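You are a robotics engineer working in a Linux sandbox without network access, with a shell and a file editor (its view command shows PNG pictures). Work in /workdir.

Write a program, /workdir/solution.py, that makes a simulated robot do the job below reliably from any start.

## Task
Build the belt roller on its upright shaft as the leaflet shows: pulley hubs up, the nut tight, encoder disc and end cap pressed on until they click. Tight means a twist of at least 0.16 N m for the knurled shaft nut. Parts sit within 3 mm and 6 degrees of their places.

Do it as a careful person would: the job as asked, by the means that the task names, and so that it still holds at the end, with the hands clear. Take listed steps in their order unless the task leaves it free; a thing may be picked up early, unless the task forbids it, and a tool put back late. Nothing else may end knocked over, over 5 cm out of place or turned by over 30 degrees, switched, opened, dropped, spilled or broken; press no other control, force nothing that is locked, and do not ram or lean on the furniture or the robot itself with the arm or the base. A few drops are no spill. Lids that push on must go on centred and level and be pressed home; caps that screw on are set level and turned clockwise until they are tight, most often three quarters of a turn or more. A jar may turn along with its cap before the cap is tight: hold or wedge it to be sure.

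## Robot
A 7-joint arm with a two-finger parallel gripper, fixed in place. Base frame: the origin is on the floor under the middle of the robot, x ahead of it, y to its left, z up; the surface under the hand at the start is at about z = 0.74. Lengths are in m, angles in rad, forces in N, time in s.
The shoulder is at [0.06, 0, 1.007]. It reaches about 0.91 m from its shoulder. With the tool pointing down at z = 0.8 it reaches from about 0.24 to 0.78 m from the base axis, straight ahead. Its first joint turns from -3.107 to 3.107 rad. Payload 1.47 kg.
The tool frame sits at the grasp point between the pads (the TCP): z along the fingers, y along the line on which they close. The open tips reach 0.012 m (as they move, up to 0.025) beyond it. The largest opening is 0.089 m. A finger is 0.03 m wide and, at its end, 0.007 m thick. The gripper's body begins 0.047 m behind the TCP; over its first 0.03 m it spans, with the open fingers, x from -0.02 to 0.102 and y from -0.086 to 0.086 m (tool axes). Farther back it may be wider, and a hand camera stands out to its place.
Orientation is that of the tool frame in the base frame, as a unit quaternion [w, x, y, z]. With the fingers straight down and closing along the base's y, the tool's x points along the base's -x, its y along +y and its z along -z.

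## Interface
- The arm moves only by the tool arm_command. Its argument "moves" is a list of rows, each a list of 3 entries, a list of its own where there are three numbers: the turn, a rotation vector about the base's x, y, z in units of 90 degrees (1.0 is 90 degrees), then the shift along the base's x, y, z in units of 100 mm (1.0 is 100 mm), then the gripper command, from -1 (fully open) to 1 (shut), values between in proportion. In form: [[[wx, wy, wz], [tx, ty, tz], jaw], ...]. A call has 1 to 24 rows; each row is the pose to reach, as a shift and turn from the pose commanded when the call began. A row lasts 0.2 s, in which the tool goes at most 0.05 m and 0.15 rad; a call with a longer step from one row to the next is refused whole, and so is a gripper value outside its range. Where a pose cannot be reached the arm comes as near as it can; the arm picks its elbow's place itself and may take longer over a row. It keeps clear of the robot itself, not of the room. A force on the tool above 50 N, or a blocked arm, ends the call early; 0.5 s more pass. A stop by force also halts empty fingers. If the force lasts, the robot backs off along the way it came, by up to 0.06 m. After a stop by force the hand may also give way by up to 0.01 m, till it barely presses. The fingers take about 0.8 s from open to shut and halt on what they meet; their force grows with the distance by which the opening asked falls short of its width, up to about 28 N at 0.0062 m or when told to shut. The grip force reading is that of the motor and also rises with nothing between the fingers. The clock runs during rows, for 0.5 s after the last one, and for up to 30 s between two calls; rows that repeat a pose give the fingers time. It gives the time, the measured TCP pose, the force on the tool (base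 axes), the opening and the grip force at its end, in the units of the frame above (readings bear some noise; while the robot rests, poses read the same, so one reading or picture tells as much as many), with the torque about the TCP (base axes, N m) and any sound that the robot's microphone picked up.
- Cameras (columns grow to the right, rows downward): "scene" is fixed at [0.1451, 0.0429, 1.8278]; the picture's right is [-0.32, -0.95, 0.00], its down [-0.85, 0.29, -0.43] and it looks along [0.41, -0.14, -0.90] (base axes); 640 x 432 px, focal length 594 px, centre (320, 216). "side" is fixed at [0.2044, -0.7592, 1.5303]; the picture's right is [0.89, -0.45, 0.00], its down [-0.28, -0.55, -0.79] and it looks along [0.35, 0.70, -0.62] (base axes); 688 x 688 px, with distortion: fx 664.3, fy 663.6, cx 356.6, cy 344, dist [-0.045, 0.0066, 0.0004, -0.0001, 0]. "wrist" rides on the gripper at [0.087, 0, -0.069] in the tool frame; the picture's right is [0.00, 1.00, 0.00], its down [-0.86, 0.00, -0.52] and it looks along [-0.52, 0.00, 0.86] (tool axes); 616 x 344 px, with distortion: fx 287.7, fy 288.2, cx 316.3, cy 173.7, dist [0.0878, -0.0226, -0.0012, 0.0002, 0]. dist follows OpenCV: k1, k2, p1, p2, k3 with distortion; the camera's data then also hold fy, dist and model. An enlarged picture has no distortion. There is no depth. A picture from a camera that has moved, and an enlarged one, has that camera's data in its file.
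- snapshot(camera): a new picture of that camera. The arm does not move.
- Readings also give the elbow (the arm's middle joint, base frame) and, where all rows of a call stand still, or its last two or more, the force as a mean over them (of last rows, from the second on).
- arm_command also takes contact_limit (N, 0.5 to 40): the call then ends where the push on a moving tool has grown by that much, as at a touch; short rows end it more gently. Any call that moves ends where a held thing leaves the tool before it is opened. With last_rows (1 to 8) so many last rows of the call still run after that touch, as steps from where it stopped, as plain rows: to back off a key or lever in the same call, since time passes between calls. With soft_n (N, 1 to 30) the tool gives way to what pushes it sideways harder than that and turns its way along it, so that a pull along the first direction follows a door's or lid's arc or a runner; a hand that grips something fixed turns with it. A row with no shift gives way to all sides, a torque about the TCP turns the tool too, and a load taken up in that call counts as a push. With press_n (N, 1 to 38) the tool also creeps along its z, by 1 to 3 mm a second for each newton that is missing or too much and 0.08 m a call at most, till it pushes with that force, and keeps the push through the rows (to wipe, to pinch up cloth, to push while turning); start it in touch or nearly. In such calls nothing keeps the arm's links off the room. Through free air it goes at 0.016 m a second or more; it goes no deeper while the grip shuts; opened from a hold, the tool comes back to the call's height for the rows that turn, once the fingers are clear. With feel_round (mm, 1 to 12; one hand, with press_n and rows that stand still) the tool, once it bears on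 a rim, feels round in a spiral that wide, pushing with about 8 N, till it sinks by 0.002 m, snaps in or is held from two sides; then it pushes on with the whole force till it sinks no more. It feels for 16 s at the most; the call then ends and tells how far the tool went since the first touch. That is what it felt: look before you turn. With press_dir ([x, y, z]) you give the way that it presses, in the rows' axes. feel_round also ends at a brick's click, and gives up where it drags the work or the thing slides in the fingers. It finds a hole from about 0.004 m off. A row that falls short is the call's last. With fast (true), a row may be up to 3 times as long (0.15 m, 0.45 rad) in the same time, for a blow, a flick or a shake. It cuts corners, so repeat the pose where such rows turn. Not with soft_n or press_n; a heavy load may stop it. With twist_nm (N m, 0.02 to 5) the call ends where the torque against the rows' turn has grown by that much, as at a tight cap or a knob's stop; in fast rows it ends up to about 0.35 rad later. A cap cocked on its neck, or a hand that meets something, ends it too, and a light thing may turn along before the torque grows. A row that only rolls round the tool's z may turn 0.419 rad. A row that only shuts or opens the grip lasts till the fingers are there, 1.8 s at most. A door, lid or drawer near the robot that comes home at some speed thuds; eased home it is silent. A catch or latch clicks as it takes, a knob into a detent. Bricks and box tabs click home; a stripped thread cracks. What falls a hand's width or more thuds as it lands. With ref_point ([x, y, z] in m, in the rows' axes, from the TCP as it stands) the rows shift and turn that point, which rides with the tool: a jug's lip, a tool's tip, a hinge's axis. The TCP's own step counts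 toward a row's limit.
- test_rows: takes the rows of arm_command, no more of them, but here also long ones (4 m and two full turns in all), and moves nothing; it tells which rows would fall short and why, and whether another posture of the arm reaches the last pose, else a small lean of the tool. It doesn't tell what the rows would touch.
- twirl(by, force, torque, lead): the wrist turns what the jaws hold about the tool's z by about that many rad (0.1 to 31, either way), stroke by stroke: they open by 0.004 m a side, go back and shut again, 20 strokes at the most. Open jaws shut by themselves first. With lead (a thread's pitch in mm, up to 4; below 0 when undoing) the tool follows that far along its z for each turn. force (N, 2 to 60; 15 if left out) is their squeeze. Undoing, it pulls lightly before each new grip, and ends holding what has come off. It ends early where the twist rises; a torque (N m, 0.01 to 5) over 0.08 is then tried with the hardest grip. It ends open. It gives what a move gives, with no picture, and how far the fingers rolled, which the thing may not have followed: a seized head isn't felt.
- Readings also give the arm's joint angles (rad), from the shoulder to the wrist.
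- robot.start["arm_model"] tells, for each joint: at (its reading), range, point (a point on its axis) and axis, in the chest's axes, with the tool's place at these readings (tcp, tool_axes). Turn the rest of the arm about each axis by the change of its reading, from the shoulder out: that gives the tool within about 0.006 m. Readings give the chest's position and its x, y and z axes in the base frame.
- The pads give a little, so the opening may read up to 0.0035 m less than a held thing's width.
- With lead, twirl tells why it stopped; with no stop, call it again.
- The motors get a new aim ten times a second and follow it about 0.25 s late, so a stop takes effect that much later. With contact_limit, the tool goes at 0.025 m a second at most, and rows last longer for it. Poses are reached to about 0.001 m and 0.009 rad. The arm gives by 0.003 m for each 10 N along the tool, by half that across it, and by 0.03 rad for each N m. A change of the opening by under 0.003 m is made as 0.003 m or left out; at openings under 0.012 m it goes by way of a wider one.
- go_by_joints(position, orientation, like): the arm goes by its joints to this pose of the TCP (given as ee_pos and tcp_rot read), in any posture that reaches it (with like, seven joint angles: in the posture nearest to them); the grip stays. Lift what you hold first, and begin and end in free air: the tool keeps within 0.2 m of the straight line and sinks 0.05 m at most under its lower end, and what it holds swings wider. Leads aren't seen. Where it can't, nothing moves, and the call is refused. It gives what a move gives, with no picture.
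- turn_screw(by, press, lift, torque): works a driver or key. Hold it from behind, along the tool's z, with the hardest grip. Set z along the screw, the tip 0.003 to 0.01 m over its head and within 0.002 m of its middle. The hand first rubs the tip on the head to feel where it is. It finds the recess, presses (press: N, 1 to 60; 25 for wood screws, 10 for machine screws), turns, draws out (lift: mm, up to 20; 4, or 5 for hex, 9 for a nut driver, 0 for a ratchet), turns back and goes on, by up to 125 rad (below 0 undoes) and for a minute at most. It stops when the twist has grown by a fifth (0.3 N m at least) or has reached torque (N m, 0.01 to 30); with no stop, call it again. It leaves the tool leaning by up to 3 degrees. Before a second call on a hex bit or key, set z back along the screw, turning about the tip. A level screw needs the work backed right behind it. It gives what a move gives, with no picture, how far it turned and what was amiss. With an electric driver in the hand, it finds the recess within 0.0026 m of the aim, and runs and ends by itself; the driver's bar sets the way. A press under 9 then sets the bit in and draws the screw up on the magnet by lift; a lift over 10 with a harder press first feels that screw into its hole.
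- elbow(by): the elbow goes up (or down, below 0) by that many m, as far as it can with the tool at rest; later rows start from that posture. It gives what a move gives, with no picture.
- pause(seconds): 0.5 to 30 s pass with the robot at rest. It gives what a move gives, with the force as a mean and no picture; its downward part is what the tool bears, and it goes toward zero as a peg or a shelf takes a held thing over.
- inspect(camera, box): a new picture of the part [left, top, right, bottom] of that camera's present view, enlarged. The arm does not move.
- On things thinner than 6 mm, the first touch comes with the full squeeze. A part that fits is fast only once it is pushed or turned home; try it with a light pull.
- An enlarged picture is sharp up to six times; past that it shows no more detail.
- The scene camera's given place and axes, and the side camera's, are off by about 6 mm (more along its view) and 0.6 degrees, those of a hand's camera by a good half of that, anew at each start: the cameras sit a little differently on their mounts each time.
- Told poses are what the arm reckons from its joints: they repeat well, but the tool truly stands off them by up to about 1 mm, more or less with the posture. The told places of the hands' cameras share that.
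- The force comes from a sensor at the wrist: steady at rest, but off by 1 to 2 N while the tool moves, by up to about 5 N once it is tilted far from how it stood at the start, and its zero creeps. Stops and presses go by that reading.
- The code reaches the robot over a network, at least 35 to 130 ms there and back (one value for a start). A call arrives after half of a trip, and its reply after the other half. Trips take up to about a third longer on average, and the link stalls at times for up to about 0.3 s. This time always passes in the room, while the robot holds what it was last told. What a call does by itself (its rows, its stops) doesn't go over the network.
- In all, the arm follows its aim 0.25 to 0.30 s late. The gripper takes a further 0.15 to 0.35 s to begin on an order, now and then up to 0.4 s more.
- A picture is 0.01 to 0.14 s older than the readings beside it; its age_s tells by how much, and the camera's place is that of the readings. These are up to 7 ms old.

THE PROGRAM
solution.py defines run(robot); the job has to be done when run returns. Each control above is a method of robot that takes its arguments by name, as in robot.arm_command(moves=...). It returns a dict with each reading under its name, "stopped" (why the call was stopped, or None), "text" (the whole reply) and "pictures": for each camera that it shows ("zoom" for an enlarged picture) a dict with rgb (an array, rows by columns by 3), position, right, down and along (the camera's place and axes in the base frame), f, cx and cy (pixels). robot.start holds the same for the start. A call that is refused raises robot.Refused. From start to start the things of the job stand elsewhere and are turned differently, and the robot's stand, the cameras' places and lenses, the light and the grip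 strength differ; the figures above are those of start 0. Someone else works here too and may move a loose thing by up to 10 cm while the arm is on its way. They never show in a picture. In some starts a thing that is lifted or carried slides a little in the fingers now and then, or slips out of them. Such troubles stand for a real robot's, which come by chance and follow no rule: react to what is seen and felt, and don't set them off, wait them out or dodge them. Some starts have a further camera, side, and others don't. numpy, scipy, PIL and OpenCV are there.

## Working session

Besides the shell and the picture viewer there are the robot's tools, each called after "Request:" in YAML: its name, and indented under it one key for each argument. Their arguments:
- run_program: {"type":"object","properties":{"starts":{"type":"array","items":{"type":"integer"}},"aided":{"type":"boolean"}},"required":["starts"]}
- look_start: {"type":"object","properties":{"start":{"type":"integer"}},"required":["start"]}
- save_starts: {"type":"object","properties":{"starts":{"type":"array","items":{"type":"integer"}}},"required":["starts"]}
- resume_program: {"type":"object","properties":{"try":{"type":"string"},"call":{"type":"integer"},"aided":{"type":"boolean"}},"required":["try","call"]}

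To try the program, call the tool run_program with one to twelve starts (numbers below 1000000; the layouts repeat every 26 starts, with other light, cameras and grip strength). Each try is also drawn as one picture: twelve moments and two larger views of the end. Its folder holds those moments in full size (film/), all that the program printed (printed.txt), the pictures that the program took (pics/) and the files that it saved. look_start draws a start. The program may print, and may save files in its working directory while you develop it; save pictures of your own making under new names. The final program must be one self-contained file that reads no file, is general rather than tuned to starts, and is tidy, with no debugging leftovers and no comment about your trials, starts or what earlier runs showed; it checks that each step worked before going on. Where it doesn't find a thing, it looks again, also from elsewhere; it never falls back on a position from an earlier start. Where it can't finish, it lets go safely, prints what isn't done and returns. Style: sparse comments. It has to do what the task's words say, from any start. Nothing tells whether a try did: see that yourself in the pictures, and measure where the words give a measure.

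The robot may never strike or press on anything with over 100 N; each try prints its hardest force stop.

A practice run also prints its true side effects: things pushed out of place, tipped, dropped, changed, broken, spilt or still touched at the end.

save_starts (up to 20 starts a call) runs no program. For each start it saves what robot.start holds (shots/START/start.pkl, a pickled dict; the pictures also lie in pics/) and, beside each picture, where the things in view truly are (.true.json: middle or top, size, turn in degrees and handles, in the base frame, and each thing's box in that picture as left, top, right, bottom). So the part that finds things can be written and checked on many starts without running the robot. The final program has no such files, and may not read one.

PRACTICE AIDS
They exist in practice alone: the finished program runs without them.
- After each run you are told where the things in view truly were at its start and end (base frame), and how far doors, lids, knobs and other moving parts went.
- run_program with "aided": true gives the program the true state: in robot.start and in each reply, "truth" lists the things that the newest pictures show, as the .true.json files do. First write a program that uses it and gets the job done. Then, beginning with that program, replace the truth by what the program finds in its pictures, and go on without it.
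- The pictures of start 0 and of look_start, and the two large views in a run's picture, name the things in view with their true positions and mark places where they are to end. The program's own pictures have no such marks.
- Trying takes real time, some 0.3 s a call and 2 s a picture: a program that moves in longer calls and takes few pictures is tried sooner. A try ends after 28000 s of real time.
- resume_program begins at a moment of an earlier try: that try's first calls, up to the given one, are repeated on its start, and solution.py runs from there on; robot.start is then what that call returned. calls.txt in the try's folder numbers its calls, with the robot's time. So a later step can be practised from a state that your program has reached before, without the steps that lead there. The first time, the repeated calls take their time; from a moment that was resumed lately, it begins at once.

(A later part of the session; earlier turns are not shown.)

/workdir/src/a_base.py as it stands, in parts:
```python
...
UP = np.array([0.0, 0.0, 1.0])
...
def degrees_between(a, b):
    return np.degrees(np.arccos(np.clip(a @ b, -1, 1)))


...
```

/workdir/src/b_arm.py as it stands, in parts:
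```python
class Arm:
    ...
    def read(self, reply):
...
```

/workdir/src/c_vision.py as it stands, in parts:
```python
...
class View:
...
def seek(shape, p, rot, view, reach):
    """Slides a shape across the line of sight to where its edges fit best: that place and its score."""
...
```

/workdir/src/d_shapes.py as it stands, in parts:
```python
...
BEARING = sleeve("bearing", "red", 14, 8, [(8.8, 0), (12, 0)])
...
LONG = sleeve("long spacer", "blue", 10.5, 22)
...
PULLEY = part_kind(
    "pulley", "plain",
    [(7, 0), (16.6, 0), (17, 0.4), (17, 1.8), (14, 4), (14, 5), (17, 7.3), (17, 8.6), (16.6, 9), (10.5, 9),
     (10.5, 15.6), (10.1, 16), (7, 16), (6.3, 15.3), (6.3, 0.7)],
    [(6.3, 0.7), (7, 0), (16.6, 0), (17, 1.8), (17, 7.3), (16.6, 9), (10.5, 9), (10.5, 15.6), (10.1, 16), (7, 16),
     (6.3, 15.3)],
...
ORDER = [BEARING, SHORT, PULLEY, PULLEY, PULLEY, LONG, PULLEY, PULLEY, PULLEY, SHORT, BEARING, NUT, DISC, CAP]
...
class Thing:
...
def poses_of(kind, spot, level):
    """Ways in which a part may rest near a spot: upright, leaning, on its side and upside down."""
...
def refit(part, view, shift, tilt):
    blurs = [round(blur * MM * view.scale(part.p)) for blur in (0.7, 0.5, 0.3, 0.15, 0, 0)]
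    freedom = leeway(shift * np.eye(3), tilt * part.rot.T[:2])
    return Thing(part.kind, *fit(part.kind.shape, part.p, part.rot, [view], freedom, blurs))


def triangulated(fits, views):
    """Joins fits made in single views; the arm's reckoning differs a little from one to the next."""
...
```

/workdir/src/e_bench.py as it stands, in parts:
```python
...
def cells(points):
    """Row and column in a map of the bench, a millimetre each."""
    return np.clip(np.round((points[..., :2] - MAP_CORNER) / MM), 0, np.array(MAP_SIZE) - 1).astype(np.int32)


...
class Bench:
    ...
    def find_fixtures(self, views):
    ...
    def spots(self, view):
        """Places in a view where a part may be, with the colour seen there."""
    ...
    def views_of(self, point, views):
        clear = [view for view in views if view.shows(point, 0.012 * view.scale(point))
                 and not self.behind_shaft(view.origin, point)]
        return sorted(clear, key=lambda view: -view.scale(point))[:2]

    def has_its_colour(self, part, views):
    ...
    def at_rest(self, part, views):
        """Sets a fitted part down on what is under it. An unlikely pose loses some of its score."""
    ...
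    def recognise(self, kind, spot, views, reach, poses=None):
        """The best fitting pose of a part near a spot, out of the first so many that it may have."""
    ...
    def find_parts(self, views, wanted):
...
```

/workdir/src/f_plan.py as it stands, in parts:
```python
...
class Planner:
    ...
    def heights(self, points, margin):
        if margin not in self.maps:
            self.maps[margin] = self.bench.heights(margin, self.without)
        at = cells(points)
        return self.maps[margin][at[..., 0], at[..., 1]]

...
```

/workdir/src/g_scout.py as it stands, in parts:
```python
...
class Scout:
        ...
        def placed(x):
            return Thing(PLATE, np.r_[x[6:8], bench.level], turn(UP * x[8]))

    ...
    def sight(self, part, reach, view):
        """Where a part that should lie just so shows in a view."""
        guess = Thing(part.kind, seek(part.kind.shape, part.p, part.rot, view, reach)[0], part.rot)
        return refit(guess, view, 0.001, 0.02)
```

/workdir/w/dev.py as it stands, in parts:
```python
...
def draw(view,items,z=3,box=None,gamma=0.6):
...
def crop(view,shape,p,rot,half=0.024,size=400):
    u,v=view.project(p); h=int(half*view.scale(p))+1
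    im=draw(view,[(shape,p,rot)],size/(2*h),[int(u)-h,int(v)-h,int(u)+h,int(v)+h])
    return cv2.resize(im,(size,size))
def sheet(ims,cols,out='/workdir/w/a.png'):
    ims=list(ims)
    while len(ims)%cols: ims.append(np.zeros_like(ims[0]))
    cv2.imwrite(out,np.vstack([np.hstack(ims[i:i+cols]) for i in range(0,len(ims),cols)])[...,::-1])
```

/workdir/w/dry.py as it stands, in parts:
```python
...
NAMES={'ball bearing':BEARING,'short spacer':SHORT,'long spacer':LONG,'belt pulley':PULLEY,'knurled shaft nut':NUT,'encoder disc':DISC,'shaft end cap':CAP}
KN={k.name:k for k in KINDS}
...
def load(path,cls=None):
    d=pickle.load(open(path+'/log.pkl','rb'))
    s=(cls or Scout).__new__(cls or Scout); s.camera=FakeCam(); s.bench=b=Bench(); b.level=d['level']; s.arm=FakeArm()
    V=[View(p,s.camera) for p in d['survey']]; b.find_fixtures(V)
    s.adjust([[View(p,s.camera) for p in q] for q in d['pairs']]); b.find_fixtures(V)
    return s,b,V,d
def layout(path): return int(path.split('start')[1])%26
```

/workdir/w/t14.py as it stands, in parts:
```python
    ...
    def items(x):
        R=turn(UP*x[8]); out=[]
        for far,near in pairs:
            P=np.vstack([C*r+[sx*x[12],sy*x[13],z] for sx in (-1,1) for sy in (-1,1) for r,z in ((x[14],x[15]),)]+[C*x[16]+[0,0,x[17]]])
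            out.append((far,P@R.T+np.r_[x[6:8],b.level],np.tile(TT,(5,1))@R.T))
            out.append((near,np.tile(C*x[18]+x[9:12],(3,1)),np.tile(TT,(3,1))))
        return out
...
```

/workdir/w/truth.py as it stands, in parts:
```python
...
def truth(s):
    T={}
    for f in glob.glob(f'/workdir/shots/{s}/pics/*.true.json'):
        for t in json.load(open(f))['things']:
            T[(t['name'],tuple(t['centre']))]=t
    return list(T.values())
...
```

View /workdir/w/a.png

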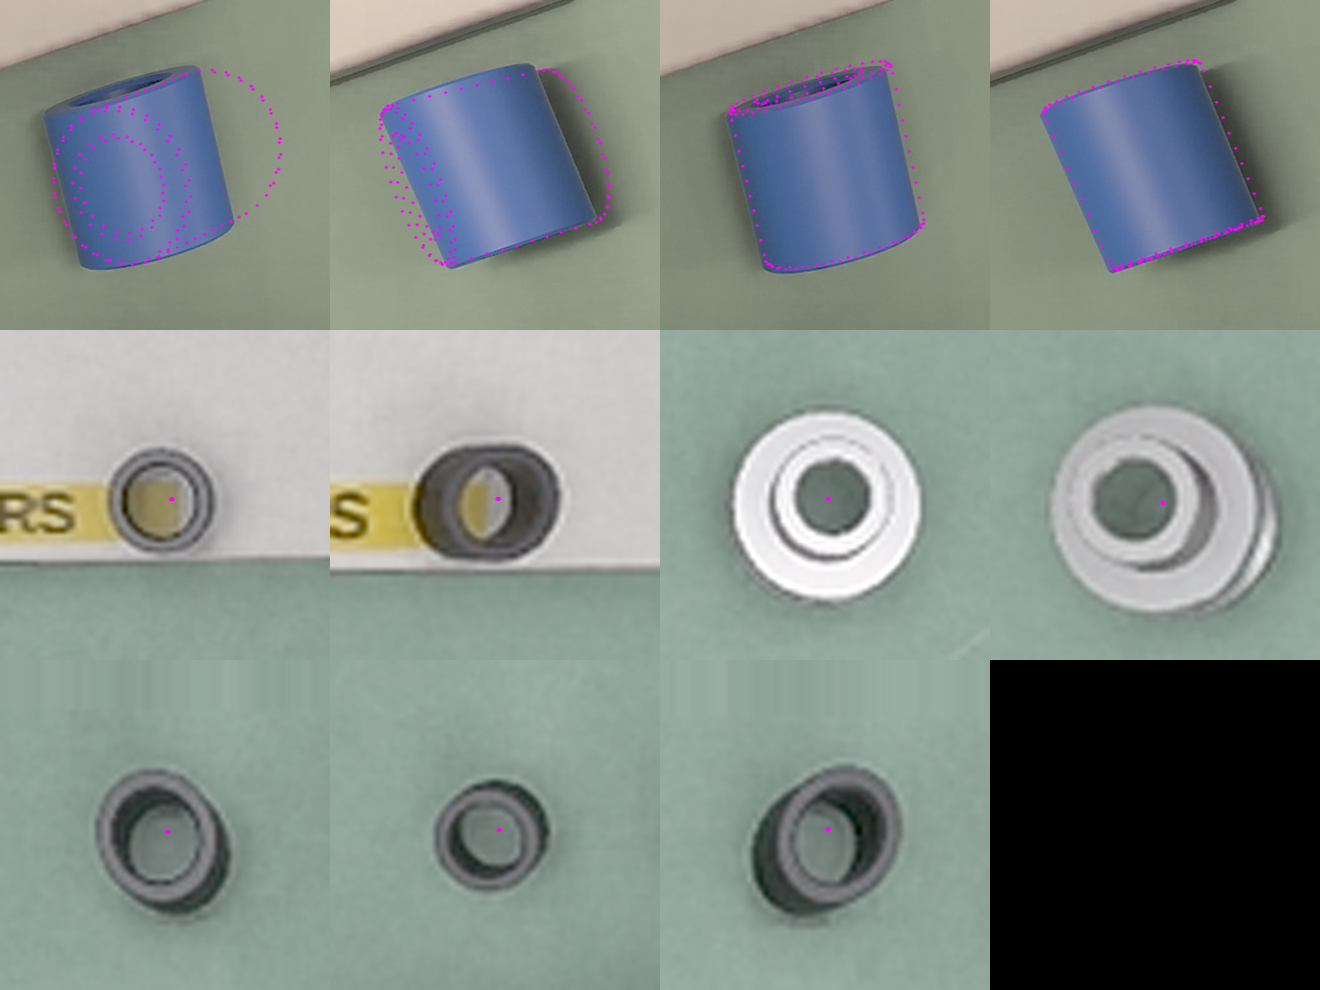

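```bash
cd /workdir && cat > w/t33.py <<'E'
exec(open('w/dry.py').read())
s,b,V,d=load('runs/032_start141')
nm,p,rot,pics=[c for c in d['close'] if c[0]=='long spacer'][2]
views=[View(x,s.camera) for x in pics]
G=[]
for g in poses_of(LONG,p,b.level):
    pl,sc=zip(*(seek(LONG.shape,g.p,g.rot,v,0.008) for v in views)); G.append((sum(sc)/2,degrees_between(g.axis,UP),min(degrees_between(g.axis,rot[:,2]),degrees_between(-g.axis,rot[:,2])),pl,g.rot))
for sc,t,off,pl,r in sorted(G,key=lambda g:-g[0])[:6]:
    fits=[refit(Thing(LONG,q,r),v,0.0015,0.1) for q,v in zip(pl,views)]; T=triangulated(fits,views); R=b.at_rest(T,views)
    print(round(sc,2),round(t),round(off),[round(f.score,2) for f in fits],T.p,round(T.score,2),round(R.score,2),degrees_between(T.axis,UP).round())
fits=[refit(Thing(LONG,seek(LONG.shape,p,rot,v,0.008)[0],rot),v,0.0015,0.1) for v in views]; T=triangulated(fits,views); print([f.score for f in fits],[f.p for f in fits],T.p,T.score,b.at_rest(T,views).score)
sheet([crop(v,LONG.shape,f.p,f.rot,0.02,450) for f,v in zip(fits,views)],2)
s,b,V,d=load('runs/032_start139')
print('level',b.level,'back',b.back)
for k,(n,pics) in enumerate([(0,d['survey'])]+d['surveys'][:5]):
    V=[View(x,s.camera) for x in pics]; b.find_fixtures(V); fixed=b.heights(0)
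    p=np.array([0.844,0.058,0.748]); near=b.views_of(p,V)
    sp=[(c,q) for v in V for c,q in b.spots(v) if np.linalg.norm(q-p)<0.015]
    r=b.recognise(PULLEY,p,near,0.01,1); pts=r.placed(PULLEY.shape.rings[0])
    print(k,len(near),[(c,((q-p)[:2]*1000).round().tolist()) for c,q in sp],round(r.score,2),r.p,'sunk',np.mean(fixed[tuple(cells(pts).T)]>pts[:,2]+0.004),b.has_its_colour(r,near),b.to_wall[tuple(cells(p))])
E
OMP_NUM_THREADS=1 python w/t33.py
```

```text
0.43 90 8 [0.26, 0.27] [ 0.5492 -0.2318  0.7446] 0.26 -0.07 94.0
0.4 90 7 [0.24, 0.3] [ 0.5495 -0.2317  0.744 ] 0.26 -0.07 93.0
0.39 90 82 [0.22, 0.22] [ 0.5506 -0.2314  0.7499] 0.22 0.19 97.0
0.35 15 88 [0.13, 0.18] [ 0.5485 -0.2348  0.7455] 0.15 -0.18 20.0
0.33 46 78 [0.16, 0.19] [ 0.5496 -0.2316  0.7504] 0.15 0.04 44.0
0.32 30 86 [0.17, 0.19] [ 0.5478 -0.2304  0.7384] 0.15 -0.18 29.0
[0.284767618585282, 0.29178830260124744] [array([ 0.5501, -0.2298,  0.7511]), array([ 0.5483, -0.2367,  0.7548])] [ 0.549  -0.2323  0.7443] 0.276482719926359 -0.05351728007364101
level 0.7393958333333334 back 0.992
0 2 [('dark', [-3.0, 2.0]), ('plain', [-4.0, 2.0]), ('plain', [-2.0, 1.0]), ('dark', [0.0, -0.0]), ('red', [2.0, -2.0]), ('dark', [-3.0, -6.0]), ('plain', [-3.0, -4.0]), ('plain', [-2.0, -0.0]), ('dark', [0.0, 3.0]), ('red', [-1.0, 2.0])] 0.51 [0.843  0.0586 0.7474] sunk 0.0 True 0.09200001
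1 2 [('dark', [-7.0, 3.0]), ('plain', [-6.0, 1.0]), ('plain', [-3.0, -0.0]), ('dark', [0.0, -1.0]), ('red', [2.0, -2.0]), ('dark', [-5.0, -6.0]), ('plain', [-5.0, -4.0]), ('plain', [-2.0, -0.0]), ('dark', [0.0, 3.0]), ('red', [-1.0, 1.0])] 0.48 [0.8425 0.0583 0.7474] sunk 0.0 True 0.093
2 2 [('dark', [-4.0, 11.0]), ('plain', [-4.0, 10.0]), ('dark', [-4.0, 2.0]), ('plain', [-5.0, 1.0]), ('plain', [-2.0, 1.0]), ('dark', [0.0, -0.0]), ('red', [2.0, -2.0]), ('dark', [-5.0, -7.0]), ('plain', [-4.0, -5.0]), ('plain', [-2.0, -1.0]), ('dark', [0.0, 3.0]), ('red', [-1.0, 1.0])] 0.5 [0.8428 0.0583 0.7474] sunk 0.0 True 0.09200001
3 2 [('dark', [-3.0, 1.0]), ('plain', [-4.0, 1.0]), ('plain', [-2.0, -0.0]), ('dark', [0.0, -0.0]), ('dark', [-4.0, -7.0]), ('plain', [-4.0, -5.0]), ('plain', [-2.0, -1.0]), ('dark', [-1.0, 3.0]), ('red', [-1.0, 1.0])] 0.49 [0.8429 0.0582 0.7474] sunk 0.0 True 0.09200001
4 2 [('dark', [-3.0, 10.0]), ('plain', [-4.0, 6.0]), ('plain', [-2.0, 2.0]), ('dark', [-1.0, -2.0]), ('red', [-1.0, -0.0]), ('dark', [-2.0, -0.0]), ('plain', [-4.0, -0.0]), ('plain', [-2.0, -0.0]), ('dark', [0.0, -0.0]), ('dark', [-4.0, -7.0]), ('plain', [-4.0, -5.0]), ('plain', [-2.0, -0.0]), ('dark', [0.0, 4.0]), ('red', [-1.0, 2.0])] 0.5 [0.8428 0.0582 0.7474] sunk 0.0 True 0.092196904
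5 2 [('dark', [-6.0, 3.0]), ('plain', [-5.0, 1.0]), ('plain', [-3.0, -0.0]), ('dark', [0.0, -0.0]), ('red', [2.0, -1.0]), ('dark', [-5.0, -7.0]), ('plain', [-5.0, -5.0]), ('plain', [-2.0, -0.0]), ('dark', [0.0, 3.0]), ('red', [-1.0, 1.0])] 0.48 [0.8426 0.0583 0.7474] sunk 0.0 True 0.09200001
```

View /workdir/w/a.png

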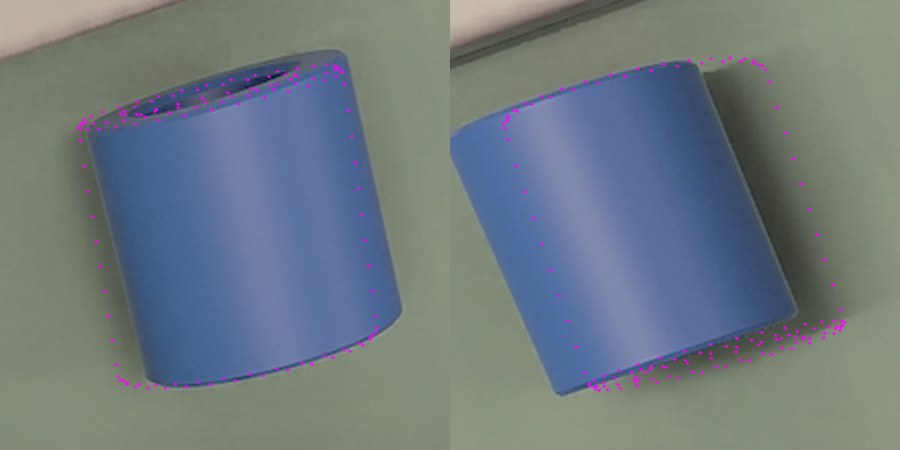

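```bash
cd /workdir && grep -E '^\[(17[0-9]|18[0-9]) ' runs/032_start138/trace.txt | cut -c1-220; sed -n '183,187p' runs/032_start138/calls.txt | cut -c1-250; echo; grep -E '^\[(48[0-9]|49[0-9]|53[0-9]|54[0-9]|59[0-9]|60[0-9]|61[0-9]|64[0-9]|65[0-9]|66[0-9]) ' runs/032_start140/trace.txt | cut -c1-220; ls runs/032_start140/pics | wc -l; cat w/sim.py
```

```text
[171 312s]     elbow {'by': 0.15} [ 0.4535 -0.201   0.8925] [ 0.1 -0.2 -0.6  2.5 -0.1  0.5 -0.1] F [ 0.4 -0.1  0.8] open 0.0888 
[173 314s] study short spacer [ 0.5231 -0.1387  0.7451] moved [  1.8   0.1 -10.3] score 0.60 tilt 0
[179 324s]   sight 0.66 [0.  0.1 0. ]
[183 329s]   settled [-0.2 -0.6  0.1]
[186 334s] TROUBLE in pick the fingers did not shut on the short spacer as planned
183 328.6 s arm_command
184 330.9 s arm_command
185 332.1 s arm_command
186 333.6 s arm_command
187 334.8 s arm_command

[480 663s]     elbow {'by': 0.15} [0.5834 0.2824 0.8887] [ 2.9 -0.5 -2.3  1.9 -0.5  0.7  0.2] F [-0.8 -0.5  0.1] open 0.0888 
[482 665s]     elbow {'by': 0.15} [0.5829 0.283  0.8895] [ 2.9 -0.4 -2.4  1.9 -0.4  0.7  0.1] F [-0.5 -0.7  0.3] open 0.0888 
[483 666s] study pulley [0.5759 0.3719 0.7521] moved [ 0.6 -0.3  0.3] score 0.56 tilt 17
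[486 670s]     elbow {'by': 0.15} [0.5782 0.3515 0.8425] [ 3.1 -1.4 -1.6  1.3 -1.4  1.7 -0.1] F [-0.6 -0.4  0.1] open 0.03 
[488 672s]     elbow {'by': 0.15} [0.5781 0.3516 0.8424] [ 3.1 -1.4 -1.6  1.3 -1.4  1.7 -0.1] F [-0.6 -0.3  0. ] open 0.03 
[489 673s]   sight 0.48 [ 0.1 -0.4  0. ]
[493 677s]   settled [ -1.4  26.8 -30.9]
[496 681s] TROUBLE in pick the fingers did not shut on the pulley as planned
[533 755s]   sight 0.55 [ 0.3 -0.4  0. ]
[534 756s]   settled [0.1 0.4 0.2]
[538 761s]   in hand 0.33 [-0.  -0.1 27. ] 0.9 planned [ 0.   0.  27.5] 0.0 w 0.021 open 0.0204 direct True cost 1.7 q [ 0.6  1.   0.3  1.  -0.5  1.4 -0.2]
[543 771s]   in hand 0.34 [-0.  -0.1 26.9] 0.6 planned [ 0.   0.  27.5] 0.0 w 0.021 open 0.0204 direct True cost 1.7 q [-0.   0.3  0.2  1.5 -0.1  1.3  0. ]
[545 773s]   settled [ 0.2  0.2 -0.5]
[545 773s]   hover: low 0.9015 fall 0.0 F [-0.4 -0.1 -0.1]
[547 774s]     arm_command {'contact_limit': 5} [0.6349 0.0449 0.9803] [-0.2 -0. ] F [-0.4 -0.3 -0.2] open 0.0204 
[548 776s]     arm_command {'contact_limit': 5} [0.6352 0.0449 0.9571] [-0.5 -0. ] F [-0.5 -0.1 -0.2] open 0.0204 
[549 778s]     arm_command {} [0.6352 0.0449 0.9572] [-0.5 -0. ] F [-0.4 -0.2 -0.2] open 0.0204 
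[590 835s]     arm_command {} [0.648  0.046  0.9353] [0.2 0.1] F [-0.2 -0.3  0.8] open 0.028 
[595 842s]   sight 0.36 [0.3 0.5 0. ]
[595 842s]   on shaft short spacer -1.7
[601 849s] study bearing [0.7744 0.1174 0.7435] moved [-0.  0.  0.] score 0.59 tilt 0
[607 861s]   sight 0.62 [ 0.3 -0.1  0. ]
[609 863s]   settled [-0.   0.5 -0.3]
[613 868s]   in hand 0.58 [13.2  0.1 23.2] -10.4 planned [13.5  0.  22.5] -10.0 w 0.028 open 0.0276 direct True cost 1.5 q [ 0.1  1.3  0.3  0.5 -0.5  1.4 -1.5]
[613 868s] TROUBLE in hover no way leads there
[613 868s] TROUBLE in hover no way leads there
[613 868s] TROUBLE in thread no way leads there
[613 868s] TROUBLE in set_down no way leads there
[614 868s]     arm_command {'contact_limit': 3} [0.7771 0.1089 0.7679] [-139.9  -72.4] F [-0.1  0.2  0.3] open 0.0276 stopped in row 11: the force on the tool changed by as much as was ask
[642 912s] parts 4 of 4 []
[648 933s] study bearing [0.7746 0.1176 0.7435] moved [ 0.  -0.3  0. ] score 0.59 tilt 0
[654 945s]   sight 0.63 [0.2 0.3 0. ]
[655 946s]   settled [0.4 0.2 0. ]
[659 951s]   in hand 0.58 [14.1  0.  22.4] -9.9 planned [13.5  0.  22.5] -10.0 w 0.028 open 0.0276 direct True cost 1.5 q [ 0.1  1.2  0.2  0.6 -0.4  1.3 -1.5]
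[665 961s]   in hand 0.60 [14.1  0.1 22.3] -9.8 planned [13.5  0.  22.5] -10.0 w 0.028 open 0.0276 direct True cost 1.5 q [ 0.   0.5  0.1  1.3 -0.1  1.6 -0.2]
[666 963s]   settled [-0.4 -0.1  0. ]
[666 963s]   hover: low 0.9235 fall 0.0 F [-0.4  0.2 -0.2]
[668 964s]     arm_command {} [0.6255 0.0412 0.9987] [-0.1  0.8] F [-0.4  0.3 -0.4] open 0.0276 
[669 965s]     arm_command {'contact_limit': 5} [0.6258 0.0417 0.9749] [-0.4  0.3] F [-0.4 -0.  -0.2] open 0.0276 
300
# planning-only dry run of the whole job
exec(open('w/dry.py').read())
class SimArm(FakeArm):
    def __init__(s,job):
        FakeArm.__init__(s); s.job=job; s.force=np.zeros(3); s.sounds=[]; s.high=0; s.bad=0
    def rows(s,shift,spin=(0,0,0),**k):
        return s.move(s.p+np.array(shift,float),turn(np.array(spin,float))@s.rot)
    def move(s,p,rot=None,**k):
        rot=s.rot if rot is None else rot; sp=turn_between(s.rot,rot)
        n=int(np.linalg.norm(p-s.p)/0.03+np.linalg.norm(sp)/0.2)+1
        for f in np.linspace(0,1,n+1)[1:]:
            q=s.model.solve(s.p+f*(p-s.p),turn(f*sp)@s.rot,s.q)
            if q is not None: s.q=q
            else: s.bad+=1
        s.p,s.rot=p,rot; s.path.append(p)
    def jaws(s,w):
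        s.width=s.opening=w
        if w==0 and s.job.grip: s.opening=s.job.grip.width-0.001
    def swing(s,q): s.q=q
    def settle(s,*a): pass
    def call(s,*a,**k): pass
class FakeView:
    def __init__(v,s): v.origin=s.arm.p+s.arm.rot@s.camera.place
    project=lambda v,p:p
    on_plane=lambda v,p,h:p
class Sim(Job):
    def study(s,part): assert len(list(itertools.islice(s.close_views(part),2)))==2
    def sight(s,part,reach,view): return Thing(part.kind,part.p,part.rot,1)
    def is_on_shaft(s,kind,b): next(s.close_views(Thing(kind,np.r_[s.bench.tip[:2],b+kind.height/2],np.eye(3)),1)); return True
    def has_clicked(s): return True
    def look_in_hand(s): pass
    def go(s,p,rot,load=None,without=None):
        try: Job.go(s,p,rot,load,without)
        except Trouble:
            import inspect
            pl=s.planner(); groups=hand(s.arm.opening,s.arm.opening)
            if load: groups.append((load.placed(load.kind.shape.rings[0]), 0.003, 0.0))
            d=pl.crossing((s.arm.p,s.arm.rot),(p,rot),groups)
            print('NOWAY in',inspect.stack()[1].function,'from',s.arm.p,s.arm.rot[:,2],s.arm.q.round(1),'to',p,rot[:,2],np.round(pl.posture(p,rot),1),'h',d[0][0][2].round(3),[pl.posture(*x) is not None for x in d]); raise
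    def survey(s,views=()): s.fails+=1; s.get_ready(); assert s.fails<1
    def tighten(s): s.straddle(0.042,s.bench.rest_for(NUT)+0.002); s.withdraw(0.042)
    def press_home(s): return True
    def prepare(s): pass
    def hover(s):
        r=Job.hover(s); g=s.grip
        s.notes.append(f"{s.held.kind.name[:3]}:{np.degrees(np.arctan2(g.held.axis[0],-g.held.axis[2])):.0f}/{(r-s.held.kind.height/2-s.bench.rest_for(s.held.kind))*1000:.0f}"); return r
    def set_down(s):
        s.notes.append('set-'+s.held.kind.name[:3]); Job.set_down(s); t=s.bench.parts[-1]; t.p[2]+=s.bench.level-t.lowest()[2]
for path in sys.argv[1:]:
    s,b,V,d=load(path,Sim); s.arm=SimArm(s); s.held=s.grip=None; s.tried_grips=[]; s.camera.look=lambda *a,s=s: FakeView(s); s.fails=0; s.notes=[]
    b.find_parts(V,ORDER); t0=time.time()
    print(path,len(b.parts),[(p.kind.name,round(degrees_between(p.axis,UP))) for p in b.parts if p.axis[2]<0.99])
    try: s.build()
    except Exception as e:
        import traceback; print(repr(e))
    print('  ',' '.join(s.notes),'| moves',len(s.arm.path),'bad',s.arm.bad,'t',round(time.time()-t0))
```

```bash
cd /workdir && for s in 137 138 139 140 141 142; do echo $s $(grep -c elbow runs/032_start$s/trace.txt); done; grep elbow runs/032_start140/trace.txt | cut -c1-110 | head -40; grep -E 'q \[' runs/032_start140/trace.txt | sed 's/in hand.* q / /' | head -20; grep -h settled runs/03[02]*/trace.txt | python -c "
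import sys,re
for l in sys.stdin:
    v=[float(x) for x in re.findall(r'-?\d+\.?\d*',l.split('settled')[1])]
    if max(map(abs,v))>1.3: print(l.strip())"
```

```text
137 4
138 1
139 8
140 107
141 0
142 9
[81 133s]     elbow {'by': 0.15} [ 0.4244 -0.1458  0.8143] [ 1.2 -0.3 -1.9  2.6  1.   0.7 -2.3] F [-0.4  0.2  
[83 136s]     elbow {'by': 0.15} [ 0.3653 -0.0417  0.8145] [ 1.9  0.3 -2.4  2.9  1.4  1.  -2.5] F [-0.4  0.2  
[85 139s]     elbow {'by': 0.15} [ 0.3647 -0.042   0.8146] [ 2.4  0.2 -3.   2.9  1.4  0.8 -2.5] F [-0.5  0.3  
[93 149s]     elbow {'by': 0.15} [ 0.3656 -0.0419  0.8114] [264.8  82.1] [ 2.3  0.2 -2.8  2.9  1.4  0.8 -2.5] 
[95 153s]     elbow {'by': 0.15} [ 0.5711 -0.0538  0.8101] [77.6 97.4] [ 2.9 -0.4 -3.   2.1 -0.1  0.7  0.1] F 
[97 156s]     elbow {'by': 0.15} [ 0.571  -0.053   1.0101] [77.7 96.4] [ 2.4 -0.2 -2.4  1.8 -0.1  1.3  0.1] F 
[99 160s]     elbow {'by': 0.15} [0.631  0.0498 1.0099] [0.  0.7] [ 2.7 -0.2 -2.3  1.9 -1.1  1.2  1.8] F [-0.1
[101 162s]     elbow {'by': 0.15} [0.6309 0.0504 1.0077] [0.4 0. ] [ 2.7 -0.3 -2.2  1.9 -1.1  1.2  1.8] F [-0.
[115 186s]     elbow {'by': 0.15} [0.583  0.1203 0.9912] [ 2.1 -0.1 -1.8  2.  -0.2  0.8  0.3] F [-0.4  0.3  0.
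[117 188s]     elbow {'by': 0.15} [0.5826 0.1199 0.9147] [ 2.5 -0.2 -2.2  2.1 -0.3  0.7  0.4] F [-0.3  0.2  0.
[121 194s]     elbow {'by': 0.15} [0.5831 0.1193 0.9941] [ 2.3 -0.  -2.1  2.  -0.1  0.8  0.2] F [-0.3  0.1 -0.
[123 197s]     elbow {'by': 0.15} [ 0.6781 -0.102   0.9938] [ 2.6 -0.4 -2.7  1.6 -0.2  1.   0.3] F [-0.2  0.3 
[125 200s]     elbow {'by': 0.15} [ 0.6786 -0.1026  0.8898] [ 2.7 -0.5 -2.8  1.8 -0.3  0.7  0.3] F [-0.3 -0.3 
[128 202s]     elbow {'by': 0.15} [ 0.6334 -0.2509  0.8903] [ 2.4 -0.4 -2.8  1.8 -0.2  0.7 -0. ] F [-0.1  0.1 
[130 205s]     elbow {'by': 0.15} [ 0.634  -0.2518  0.8895] [ 2.4 -0.4 -2.8  1.8 -0.2  0.7 -0. ] F [-0.1  0.1 
[134 211s]     elbow {'by': 0.15} [ 0.6974 -0.187   0.8237] [ 2.7 -0.6 -2.9  1.7 -1.2  0.7  1.8] F [-0.4  0.1 
[136 213s]     elbow {'by': 0.15} [ 0.6974 -0.1869  0.8225] [ 2.7 -0.7 -2.8  1.7 -1.2  0.7  1.8] F [-0.2  0.1 
[144 223s]     elbow {'by': 0.15} [ 0.5716 -0.054   0.8096] [ 60.1 103.7] [ 2.6 -0.4 -2.5  2.2 -1.4  0.7  2.2]
[146 226s]     elbow {'by': 0.15} [ 0.5724 -0.0536  1.008 ] [ 59.3 103.3] [ 2.5  0.1 -2.4  2.2 -0.7  0.8  1.5]
[148 228s]     elbow {'by': 0.15} [0.6316 0.0488 1.0079] [0.1 0.9] [ 2.7 -0.3 -2.3  1.8 -1.   1.2  1.7] F [-0.
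[150 230s]     elbow {'by': 0.15} [0.6319 0.0497 1.0079] [-0.2  0. ] [ 2.7 -0.3 -2.3  1.8 -1.   1.2  1.7] F [-
[168 258s]     elbow {'by': 0.15} [0.5833 0.1193 0.9996] [ 2.2 -0.  -2.   2.  -0.1  0.8  0.2] F [-0.4  0.   0.
[170 260s]     elbow {'by': 0.15} [0.5832 0.1205 0.9239] [ 3.  -0.1 -2.8  2.1 -0.1  0.7  0.2] F [-0.2  0.  -0.
[174 268s]     elbow {'by': 0.15} [0.5015 0.127  0.8849] [ 2.8  0.1 -2.5  2.5 -0.   0.5  0.2] F [-0.5 -0.1  0.
[176 270s]     elbow {'by': 0.15} [0.5019 0.1278 0.8846] [ 2.8  0.1 -2.5  2.5 -0.   0.5  0.2] F [-0.3 -0.1 -0.
[179 272s]     elbow {'by': 0.15} [ 0.5176 -0.0276  0.8842] [ 2.4  0.1 -2.5  2.5  0.2  0.5 -0.3] F [-0.6  0.  
[181 274s]     elbow {'by': 0.15} [ 0.5192 -0.0269  0.8852] [ 2.4  0.1 -2.5  2.5  0.2  0.5 -0.3] F [-0.5  0.  
[185 280s]     elbow {'by': 0.15} [ 0.5185 -0.0268  0.8944] [ 2.4  0.1 -2.5  2.4  0.2  0.5 -0.3] F [-0.7  0.1 
[187 282s]     elbow {'by': 0.15} [0.5585 0.0424 0.8949] [ 2.4 -0.1 -2.3  2.3 -0.1  0.5  0. ] F [-0.4 -0.2 -0.
[189 284s]     elbow {'by': 0.15} [0.5593 0.0417 0.895 ] [ 2.4 -0.1 -2.3  2.3 -0.1  0.5  0. ] F [-0.7 -0.1 -0.
[191 288s]     elbow {'by': 0.15} [0.5527 0.0567 0.8944] [ 2.4  0.  -2.2  2.4 -1.2  0.4  1.7] F [-0.2  0.2 -0.
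[193 290s]     elbow {'by': 0.15} [0.553  0.0568 0.8243] [ 3.  -0.2 -2.8  2.4 -1.5  0.5  2.1] F [-0.4  0.2 -0.
[204 303s]     elbow {'by': 0.15} [0.5623 0.0496 0.8089] [70.  -0.2] [ 2.9 -0.4 -2.5  2.2 -1.3  0.9  2.3] F [-
[206 306s]     elbow {'by': 0.15} [0.5621 0.0488 1.0168] [70.4  0.6] [ 2.5  0.1 -2.2  2.1 -0.7  1.   1.6] F [-
[208 309s]     elbow {'by': 0.15} [0.6321 0.049  1.0165] [0.2 0.2] [ 2.7 -0.3 -2.3  1.8 -0.9  1.2  1.7] F [-0.
[224 335s]     elbow {'by': 0.15} [0.5831 0.1199 0.9964] [ 2.2 -0.1 -1.9  2.  -0.1  0.9  0.2] F [-0.3  0.1 -0.
[226 338s]     elbow {'by': 0.15} [0.5833 0.1209 0.9368] [ 2.3 -0.2 -2.   2.1 -0.3  0.7  0.4] F [-0.4 -0.2  0.
[230 344s]     elbow {'by': 0.15} [0.5233 0.0465 0.8848] [ 2.1  0.1 -2.   2.4  0.1  0.5  0.1] F [-0.4 -0.2 -0.
[232 346s]     elbow {'by': 0.15} [0.5229 0.0484 0.885 ] [ 2.1  0.1 -2.   2.4  0.1  0.5  0.1] F [-0.4 -0.4 -0.
[235 348s]     elbow {'by': 0.15} [ 0.5128 -0.1077  0.8844] [ 2.   0.1 -2.2  2.4  0.2  0.5 -0.3] F [-0.6  0.1 
[91 146s]    [ 2.3  0.2 -2.8  2.9  1.4  0.8 -2.5]
[102 163s]    [ 2.7 -0.3 -2.2  1.9 -1.1  1.2  1.8]
[142 220s]    [ 2.4 -0.8 -2.5  1.7 -1.5  0.9  1.8]
[151 231s]    [ 2.7 -0.3 -2.3  1.8 -1.   1.2  1.7]
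[202 300s]    [ 2.5 -0.3 -2.3  2.4 -1.6  0.6  2.1]
[209 310s]    [ 2.7 -0.3 -2.3  1.8 -0.9  1.2  1.7]
[251 369s]    [ 2.4 -0.3 -2.4  2.3 -1.5  0.7  2.1]
[260 379s]    [ 2.7 -0.3 -2.3  1.8 -1.   1.2  1.8]
[302 436s]    [ 2.4  0.1 -2.1  2.6  0.2  0.6 -0. ]
[311 448s]    [ 3.  -0.4 -2.9  1.5 -0.1  1.3  0.1]
[346 493s]    [ 2.4 -1.1 -2.6  0.9 -0.5  1.3  0.2]
[355 507s]    [ 2.8 -0.4 -2.6  1.4 -0.2  1.4  0.1]
[396 557s]    [ 2.5 -0.  -2.4  2.5 -0.   0.6  0.2]
[407 570s]    [ 2.8 -0.4 -2.7  1.5 -0.2  1.3  0.1]
[445 618s]    [ 2.8 -1.  -2.4  1.3 -0.6  1.1 -0.1]
[460 636s]    [ 2.7 -0.4 -2.5  1.5 -0.2  1.3  0.1]
[538 761s]    [ 0.6  1.   0.3  1.  -0.5  1.4 -0.2]
[543 771s]    [-0.   0.3  0.2  1.5 -0.1  1.3  0. ]
[574 812s]    [-0.3  0.6 -0.2  1.6  0.1  0.9  0.8]
[579 820s]    [-0.   0.4  0.2  1.4 -0.1  1.3  0. ]
[493 677s]   settled [ -1.4  26.8 -30.9]
```

```bash
cd /workdir && cat > solution.py <<'E'
import cv2
def run(robot):
    print(robot.start['text'][:900])
    p=robot.inspect(camera='wrist',box=[190,110,440,250])['pictures']['zoom']
    cv2.imwrite('shut.png',p['rgb'][...,::-1])
E
sed -n '176,184p' runs/032_start138/calls.txt
```

```text
176 320.5 s arm_command
177 323.1 s arm_command
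178 324.2 s arm_command
179 324.3 s inspect
180 325.4 s arm_command
181 326.5 s arm_command
182 327.6 s arm_command
183 328.6 s arm_command
184 330.9 s arm_command
```

Request:
resume_program:
  try: "032_start138"
  call: 185

```text
start 138: the program ran to its end; ended at 332 s after 1 calls; force stops 0; side effects: none; picture: runs/033_start138/film.png
truly, at the start (base frame, m): ball bearing middle [0.476, 0.006, 0.744], turned -13.0 degrees; short spacer middle [0.523, -0.139, 0.745], turned -134.0 degrees; belt pulley middle [0.434, 0.061, 0.748], turned 27.0 degrees; belt pulley middle [0.464, 0.153, 0.748], turned -67.0 degrees; belt pulley middle [0.49, 0.213, 0.748], turned 18.0 degrees; long spacer middle [0.711, -0.089, 0.751], turned 54.0 degrees; belt pulley middle [0.604, 0.109, 0.756], turned 156.0 degrees; belt pulley middle [0.504, -0.061, 0.748], turned -146.0 degrees; belt pulley middle [0.753, 0.067, 0.748], turned 114.0 degrees; short spacer middle [0.534, -0.259, 0.745], turned -63.0 degrees; ball bearing middle [0.727, -0.29, 0.752], turned -25.0 degrees; knurled shaft nut middle [0.589, -0.056, 0.753], turned -19.0 degrees; encoder disc middle [0.499, -0.197, 0.746], turned -76.0 degrees; shaft end cap middle [0.469, -0.117, 0.747], turned -2.0 degrees
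truly, at the end (base frame, m): ball bearing middle [0.476, 0.006, 0.744], turned -13.0 degrees; short spacer middle [0.558, -0.063, 0.745], turned -133.0 degrees; belt pulley middle [0.434, 0.061, 0.748], turned 27.0 degrees; belt pulley middle [0.464, 0.153, 0.748], turned -67.0 degrees; belt pulley middle [0.49, 0.213, 0.748], turned 18.0 degrees; long spacer middle [0.711, -0.089, 0.751], turned 54.0 degrees; belt pulley middle [0.604, 0.109, 0.756], turned 156.0 degrees; belt pulley middle [0.504, -0.061, 0.748], turned -146.0 degrees; belt pulley middle [0.753, 0.067, 0.748], turned 114.0 degrees; short spacer middle [0.534, -0.259, 0.745], turned -63.0 degrees; ball bearing middle [0.635, -0.055, 0.778], turned -111.0 degrees; knurled shaft nut middle [0.589, -0.056, 0.753], turned -19.0 degrees; encoder disc middle [0.499, -0.197, 0.746], turned -76.0 degrees; shaft end cap middle [0.469, -0.117, 0.747], turned -2.0 degrees; spacer board middle [0.66, -0.251, 0.747], turned -97.0 degrees; pulley board middle [0.645, 0.16, 0.747], turned -90.0 degrees
t: 332.1
ee_pos: [0.5212, -0.1351, 0.7713]
tcp_rot: [0.164, 0.818, -0.474, 0.28]
wrist_force: [-0.6, -0.7, 1.1]
mean force: [-0.48, -0.7, 1.23]
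moment: [0.2, -0.1, 0.08]
opening: 0.0
grasp_force: 21.0
joint angles: [0.478, 0.401, -0.696, 2.367, -1.424, 0.265, 2.29]
elbow: [0.21, 0.04, 1.2609]
joints allow a turn about the tool's z of: [2.967, -5.411]
chest position: [0.0002, -0.0, 1.0069]
chest axes: [[1.0, 0.0, 0.0], [0.0, 1.0, 0.0], [0.0, 0.0, 1.0]]
```

```bash
cd /workdir && cat > w/bench.py <<'E'
# vision benchmark: python w/bench.py MODE [patchfile]   MODE in s (first surveys), l (later surveys), c (close), o (on shaft / sight)
exec(open('w/dry.py').read())
import multiprocessing as mp
MODE=sys.argv[1]
if len(sys.argv)>2 and sys.argv[2].endswith('.py'): exec(open(sys.argv[2]).read())
PATHS=[p for p in sorted(glob.glob('runs/024_*')+glob.glob('runs/028_*')+glob.glob('runs/0[3-9]*_*')) if os.path.exists(p+'/trace.txt') or '024_' in p]
PATHS=[p for p in PATHS if os.path.exists(p+'/log.pkl')]
if os.environ.get('P'): PATHS=[p for p in PATHS if any(p.endswith('start'+x) or x.endswith('_') and x in p for x in os.environ['P'].split(','))]
def match(part,T):
    c=[t for t in T if NAMES[t['name']] is part.kind and np.linalg.norm(np.array(t['centre'])[:2]-part.p[:2])<0.008]
    return c[0] if c else None
def tilt(part):
    a=degrees_between(part.axis,UP); return min(a,180-a) if part.kind.two_faced else a
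def one(path):
    out=[]; stats=[]
    try: s,b,V,d=load(path)
    except Exception as e: return [f'{path} LOAD {e!r}'],[]
    T=[t for t in truth(layout(path)) if t['name'] in NAMES]; tag=path.split('start')[1]
    if MODE in 'sl':
        jobs=[(0,V)] if MODE=='s' else [(n,[View(x,s.camera) for x in pics]) for n,pics in d.get('surveys',[])[:4]]
        for n,V in jobs:
            b.stack=ORDER[:n]; t0=time.process_time(); b.find_fixtures(V); b.find_parts(V,ORDER[n:]); stats.append(('cpu',time.process_time()-t0))
            if len(b.parts)!=14-n: out.append(f'{tag}/{n} short of {14-n-len(b.parts)} '+str([(t['name'],t['centre']) for t in T if n==0 and not any(match(p,[t]) for p in b.parts)]))
            for p in b.parts:
                t=match(p,T)
                if not t: out.append(f'{tag}/{n} other {p.kind.name} {p.p.round(3)} {p.score:.2f} tilt {tilt(p):.0f}'); continue
                stats.append((p.kind.name,p.score))
                if abs(tilt(p)-min(t['tilt'],180-t['tilt']))>17 or abs(p.p[2]-t['centre'][2])>0.004: out.append(f'{tag}/{n} pose {p.kind.name} {p.p.round(3)} {p.score:.2f} tilt {tilt(p):.0f} true {t["tilt"]} z {t["centre"][2]}')
    if MODE=='c':
        for nm,p,rot,pics in d.get('close',[])[:18]:
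            views=[View(x,s.camera) for x in pics]
            if len(views)!=2: continue
            t0=time.process_time(); r=b.recognise(KN[nm],p,views,0.008); stats.append(('cpu',time.process_time()-t0)); t=match(Thing(KN[nm],p,rot),T); col=b.has_its_colour(r,views)
            if t: stats.append((nm,r.score))
            if not t or not col or r.score<0.36 or abs(tilt(r)-min(t['tilt'],180-t['tilt']))>4 or abs(r.p[2]-t['centre'][2])>0.002: out.append(f'{tag} {nm} {r.p.round(3)} {r.score:.2f} tilt {tilt(r):.0f} colour {col} true {t and (t["tilt"],t["centre"][2])}')
    if MODE=='o':
        for nm,p,rot,pic in d.get('sight',[]):
            v=View(pic,s.camera); r=s.sight(Thing(KN[nm],p,rot),0.002 if np.linalg.norm((p-b.tip)[:2])<0.002 else 0.004,v)
            on=np.linalg.norm((p-b.tip)[:2])<0.002; stats.append((('on ' if on else 'pre ')+nm,r.score)); col=b.has_its_colour(r,[v])
            if r.score<0.3 or on and not col: out.append(f'{tag} {"on" if on else "pre"} {nm} {p.round(3)} {r.score:.2f} {col}')
    return out,stats
with mp.get_context('fork').Pool(2) as pool: R=pool.map(one,PATHS,1)
lines=[l for o,_ in R for l in o]
print('\n'.join(lines[:int(os.environ.get('N',30))])); print(len(lines),'lines')
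S={}
for _,st in R:
    for k,v in st: S.setdefault(k,[]).append(v)
print('; '.join(f'{k} n{len(v)} {np.min(v):.2f}/{np.percentile(v,10):.2f}/{np.median(v):.2f}' for k,v in sorted(S.items())))
E
export OMP_NUM_THREADS=1; time python w/bench.py s; time python w/bench.py c
```

```text
91/0 pose end cap [ 0.704 -0.193  0.749] 0.64 tilt 168 true 0 z 0.747
99/0 pose pulley [0.646 0.381 0.754] 0.54 tilt 0 true 0 z 0.748
134/0 pose end cap [ 0.637 -0.442  0.748] 0.72 tilt 165 true 0 z 0.747
138/0 short of 1 [('ball bearing', [0.728, -0.29, 0.752])]
139/0 short of 1 [('short spacer', [0.652, -0.335, 0.753])]
5 lines
bearing n37 0.46/0.49/0.58; cpu n19 15.00/18.03/24.19; encoder disc n19 0.36/0.38/0.43; end cap n19 0.64/0.67/0.72; long spacer n19 0.40/0.58/0.66; nut n19 0.48/0.52/0.63; pulley n114 0.40/0.49/0.53; short spacer n37 0.36/0.40/0.49
80 encoder disc [0.609 0.046 0.75 ] 0.03 tilt 0 colour False true None
104 encoder disc [ 0.662 -0.102  0.75 ] 0.10 tilt 13 colour False true None
131 pulley [0.603 0.084 0.751] 0.50 tilt 15 colour True true None
131 pulley [ 0.625 -0.09   0.747] 0.63 tilt 0 colour True true None
131 pulley [ 0.5   -0.054  0.747] 0.68 tilt 0 colour True true None
131 nut [ 0.5   -0.129  0.746] 0.52 tilt 0 colour True true None
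131 nut [ 0.502 -0.051  0.746] 0.54 tilt 0 colour True true None
131 nut [ 0.567 -0.052  0.746] 0.52 tilt 0 colour True true None
133 encoder disc [ 0.456 -0.005  0.746] 0.53 tilt 0 colour True true None
134 short spacer [ 0.46  -0.07   0.744] 0.59 tilt 0 colour True true None
134 nut [ 0.517 -0.111  0.746] 0.55 tilt 0 colour True true None
134 nut [ 0.499 -0.041  0.746] 0.56 tilt 0 colour True true None
134 encoder disc [ 0.491 -0.115  0.745] 0.52 tilt 0 colour True true None
134 encoder disc [ 0.501 -0.035  0.745] 0.51 tilt 0 colour True true None
135 encoder disc [0.575 0.206 0.746] 0.48 tilt 0 colour True true None
136 pulley [ 0.544 -0.042  0.748] 0.63 tilt 0 colour True true None
138 short spacer [ 0.558 -0.063  0.745] 0.61 tilt 0 colour True true None
138 nut [ 0.423 -0.054  0.755] 0.44 tilt 90 colour True true None
139 short spacer [0.844 0.06  0.744] 0.24 tilt 0 colour True true None
139 pulley [0.662 0.004 0.757] 0.58 tilt 0 colour True true None
139 pulley [ 0.797 -0.002  0.75 ] 0.54 tilt 8 colour True true None
139 pulley [ 0.651 -0.335  0.743] -0.14 tilt 0 colour True true None
139 pulley [ 0.767 -0.132  0.747] 0.22 tilt 0 colour False true None
139 pulley [ 0.651 -0.335  0.744] -0.14 tilt 0 colour True true None
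139 short spacer [ 0.766 -0.133  0.732] -0.19 tilt 13 colour False true None
139 short spacer [ 0.765 -0.132  0.734] -0.20 tilt 40 colour False true None
139 short spacer [ 0.765 -0.133  0.733] -0.19 tilt 29 colour False true None
141 long spacer [ 0.551 -0.231  0.752] 0.19 tilt 85 colour True true (90, 0.751)
141 long spacer [ 0.551 -0.231  0.752] 0.19 tilt 84 colour True true (90, 0.751)
141 long spacer [ 0.551 -0.231  0.752] 0.19 tilt 83 colour True true (90, 0.751)
37 lines
bearing n29 0.43/0.45/0.58; cpu n229 0.20/0.22/0.38; encoder disc n14 0.46/0.47/0.49; end cap n10 0.77/0.79/0.81; long spacer n24 0.19/0.19/0.62; nut n16 0.41/0.50/0.52; pulley n83 0.43/0.51/0.62; short spacer n26 0.43/0.45/0.57
real	4m29.022s
user	8m36.078s
sys	0m3.686s

real	1m17.012s
user	2m20.147s
sys	0m3.392s
```

```bash
cd /workdir && cat > w/p1.py <<'E'
K=int(os.environ.get('K',9))
def edge_field(rgb):
    image = cv2.GaussianBlur(np.sqrt(rgb.astype(np.float32) + 6), (0, 0), 0.8)
    gx, gy = cv2.Scharr(image, -1, 1, 0) / 32, cv2.Scharr(image, -1, 0, 1) / 32
    xx, xy, yy = (gx * gx).mean(2), (gx * gy).mean(2), (gy * gy).mean(2)
    strength = np.sqrt(xx + yy + 1e-9)
    ridge = cv2.morphologyEx(strength, cv2.MORPH_TOPHAT, np.ones((K, K)))
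    floor = max(3 * np.median(strength), 0.06)
    weight = (ridge / strength) ** 2 / (cv2.dilate(ridge, np.ones((5, 5))) ** 2 + floor ** 2)
    return np.dstack([xx - yy, 2 * xy]) * weight[..., None]
E
export OMP_NUM_THREADS=1; for k in 7 11; do K=$k N=100 python w/bench.py c w/p1.py | grep -v 'true None'; done
python - <<'E'
exec(open('w/dry.py').read())
ims=[]
for path,p in (('runs/032_start138',[0.728,-0.29,0.752]),('runs/024_start99',[0.646,0.381,0.748])):
    s,b,V,d=load(path); p=np.array(p)
    print([(x.p.round(3),round(x.score,2),np.degrees(np.arctan2(x.rot[1,0],x.rot[0,0])).round(),x.kind.half) for x in b.boards],[ (t['name'],t['centre'],t['yaw']) for t in truth(layout(path)) if 'board' in t['name']])
    near=b.views_of(p,V); ims+=[cv2.resize(draw(v,[(x.kind.shape,x.p,x.rot) for x in b.boards],1),None,fx=.75,fy=.75) for v in near]
    k=BEARING if '138' in path else PULLEY; r=b.recognise(k,p,near,0.01,1); print(r.p,r.score,b.has_its_colour(r,near))
sheet(ims,2)
E
```

```text
27 lines
bearing n29 0.48/0.53/0.56; cpu n229 0.19/0.22/0.37; encoder disc n14 0.42/0.44/0.46; end cap n10 0.71/0.74/0.76; long spacer n24 0.42/0.45/0.55; nut n16 0.42/0.43/0.45; pulley n83 0.39/0.53/0.60; short spacer n26 0.41/0.49/0.55
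27 lines
bearing n29 0.50/0.55/0.58; cpu n229 0.18/0.21/0.37; encoder disc n14 0.44/0.45/0.47; end cap n10 0.74/0.77/0.79; long spacer n24 0.43/0.46/0.60; nut n16 0.47/0.47/0.49; pulley n83 0.41/0.54/0.62; short spacer n26 0.42/0.51/0.56
[(array([0.644, 0.159, 0.74 ]), 0.44, 0.0, array([0.075, 0.1  ])), (array([ 0.659, -0.252,  0.74 ]), 0.37, -7.0, array([0.075, 0.095]))] []
[ 0.7271 -0.2897  0.7521] 0.6050658636825359 False
[(array([0.655, 0.195, 0.74 ]), 0.37, -2.0, array([0.075, 0.1  ])), (array([ 0.644, -0.216,  0.74 ]), 0.39, -0.0, array([0.075, 0.095]))] []
[0.6458 0.3818 0.7477] 0.5352322727010348 True
```

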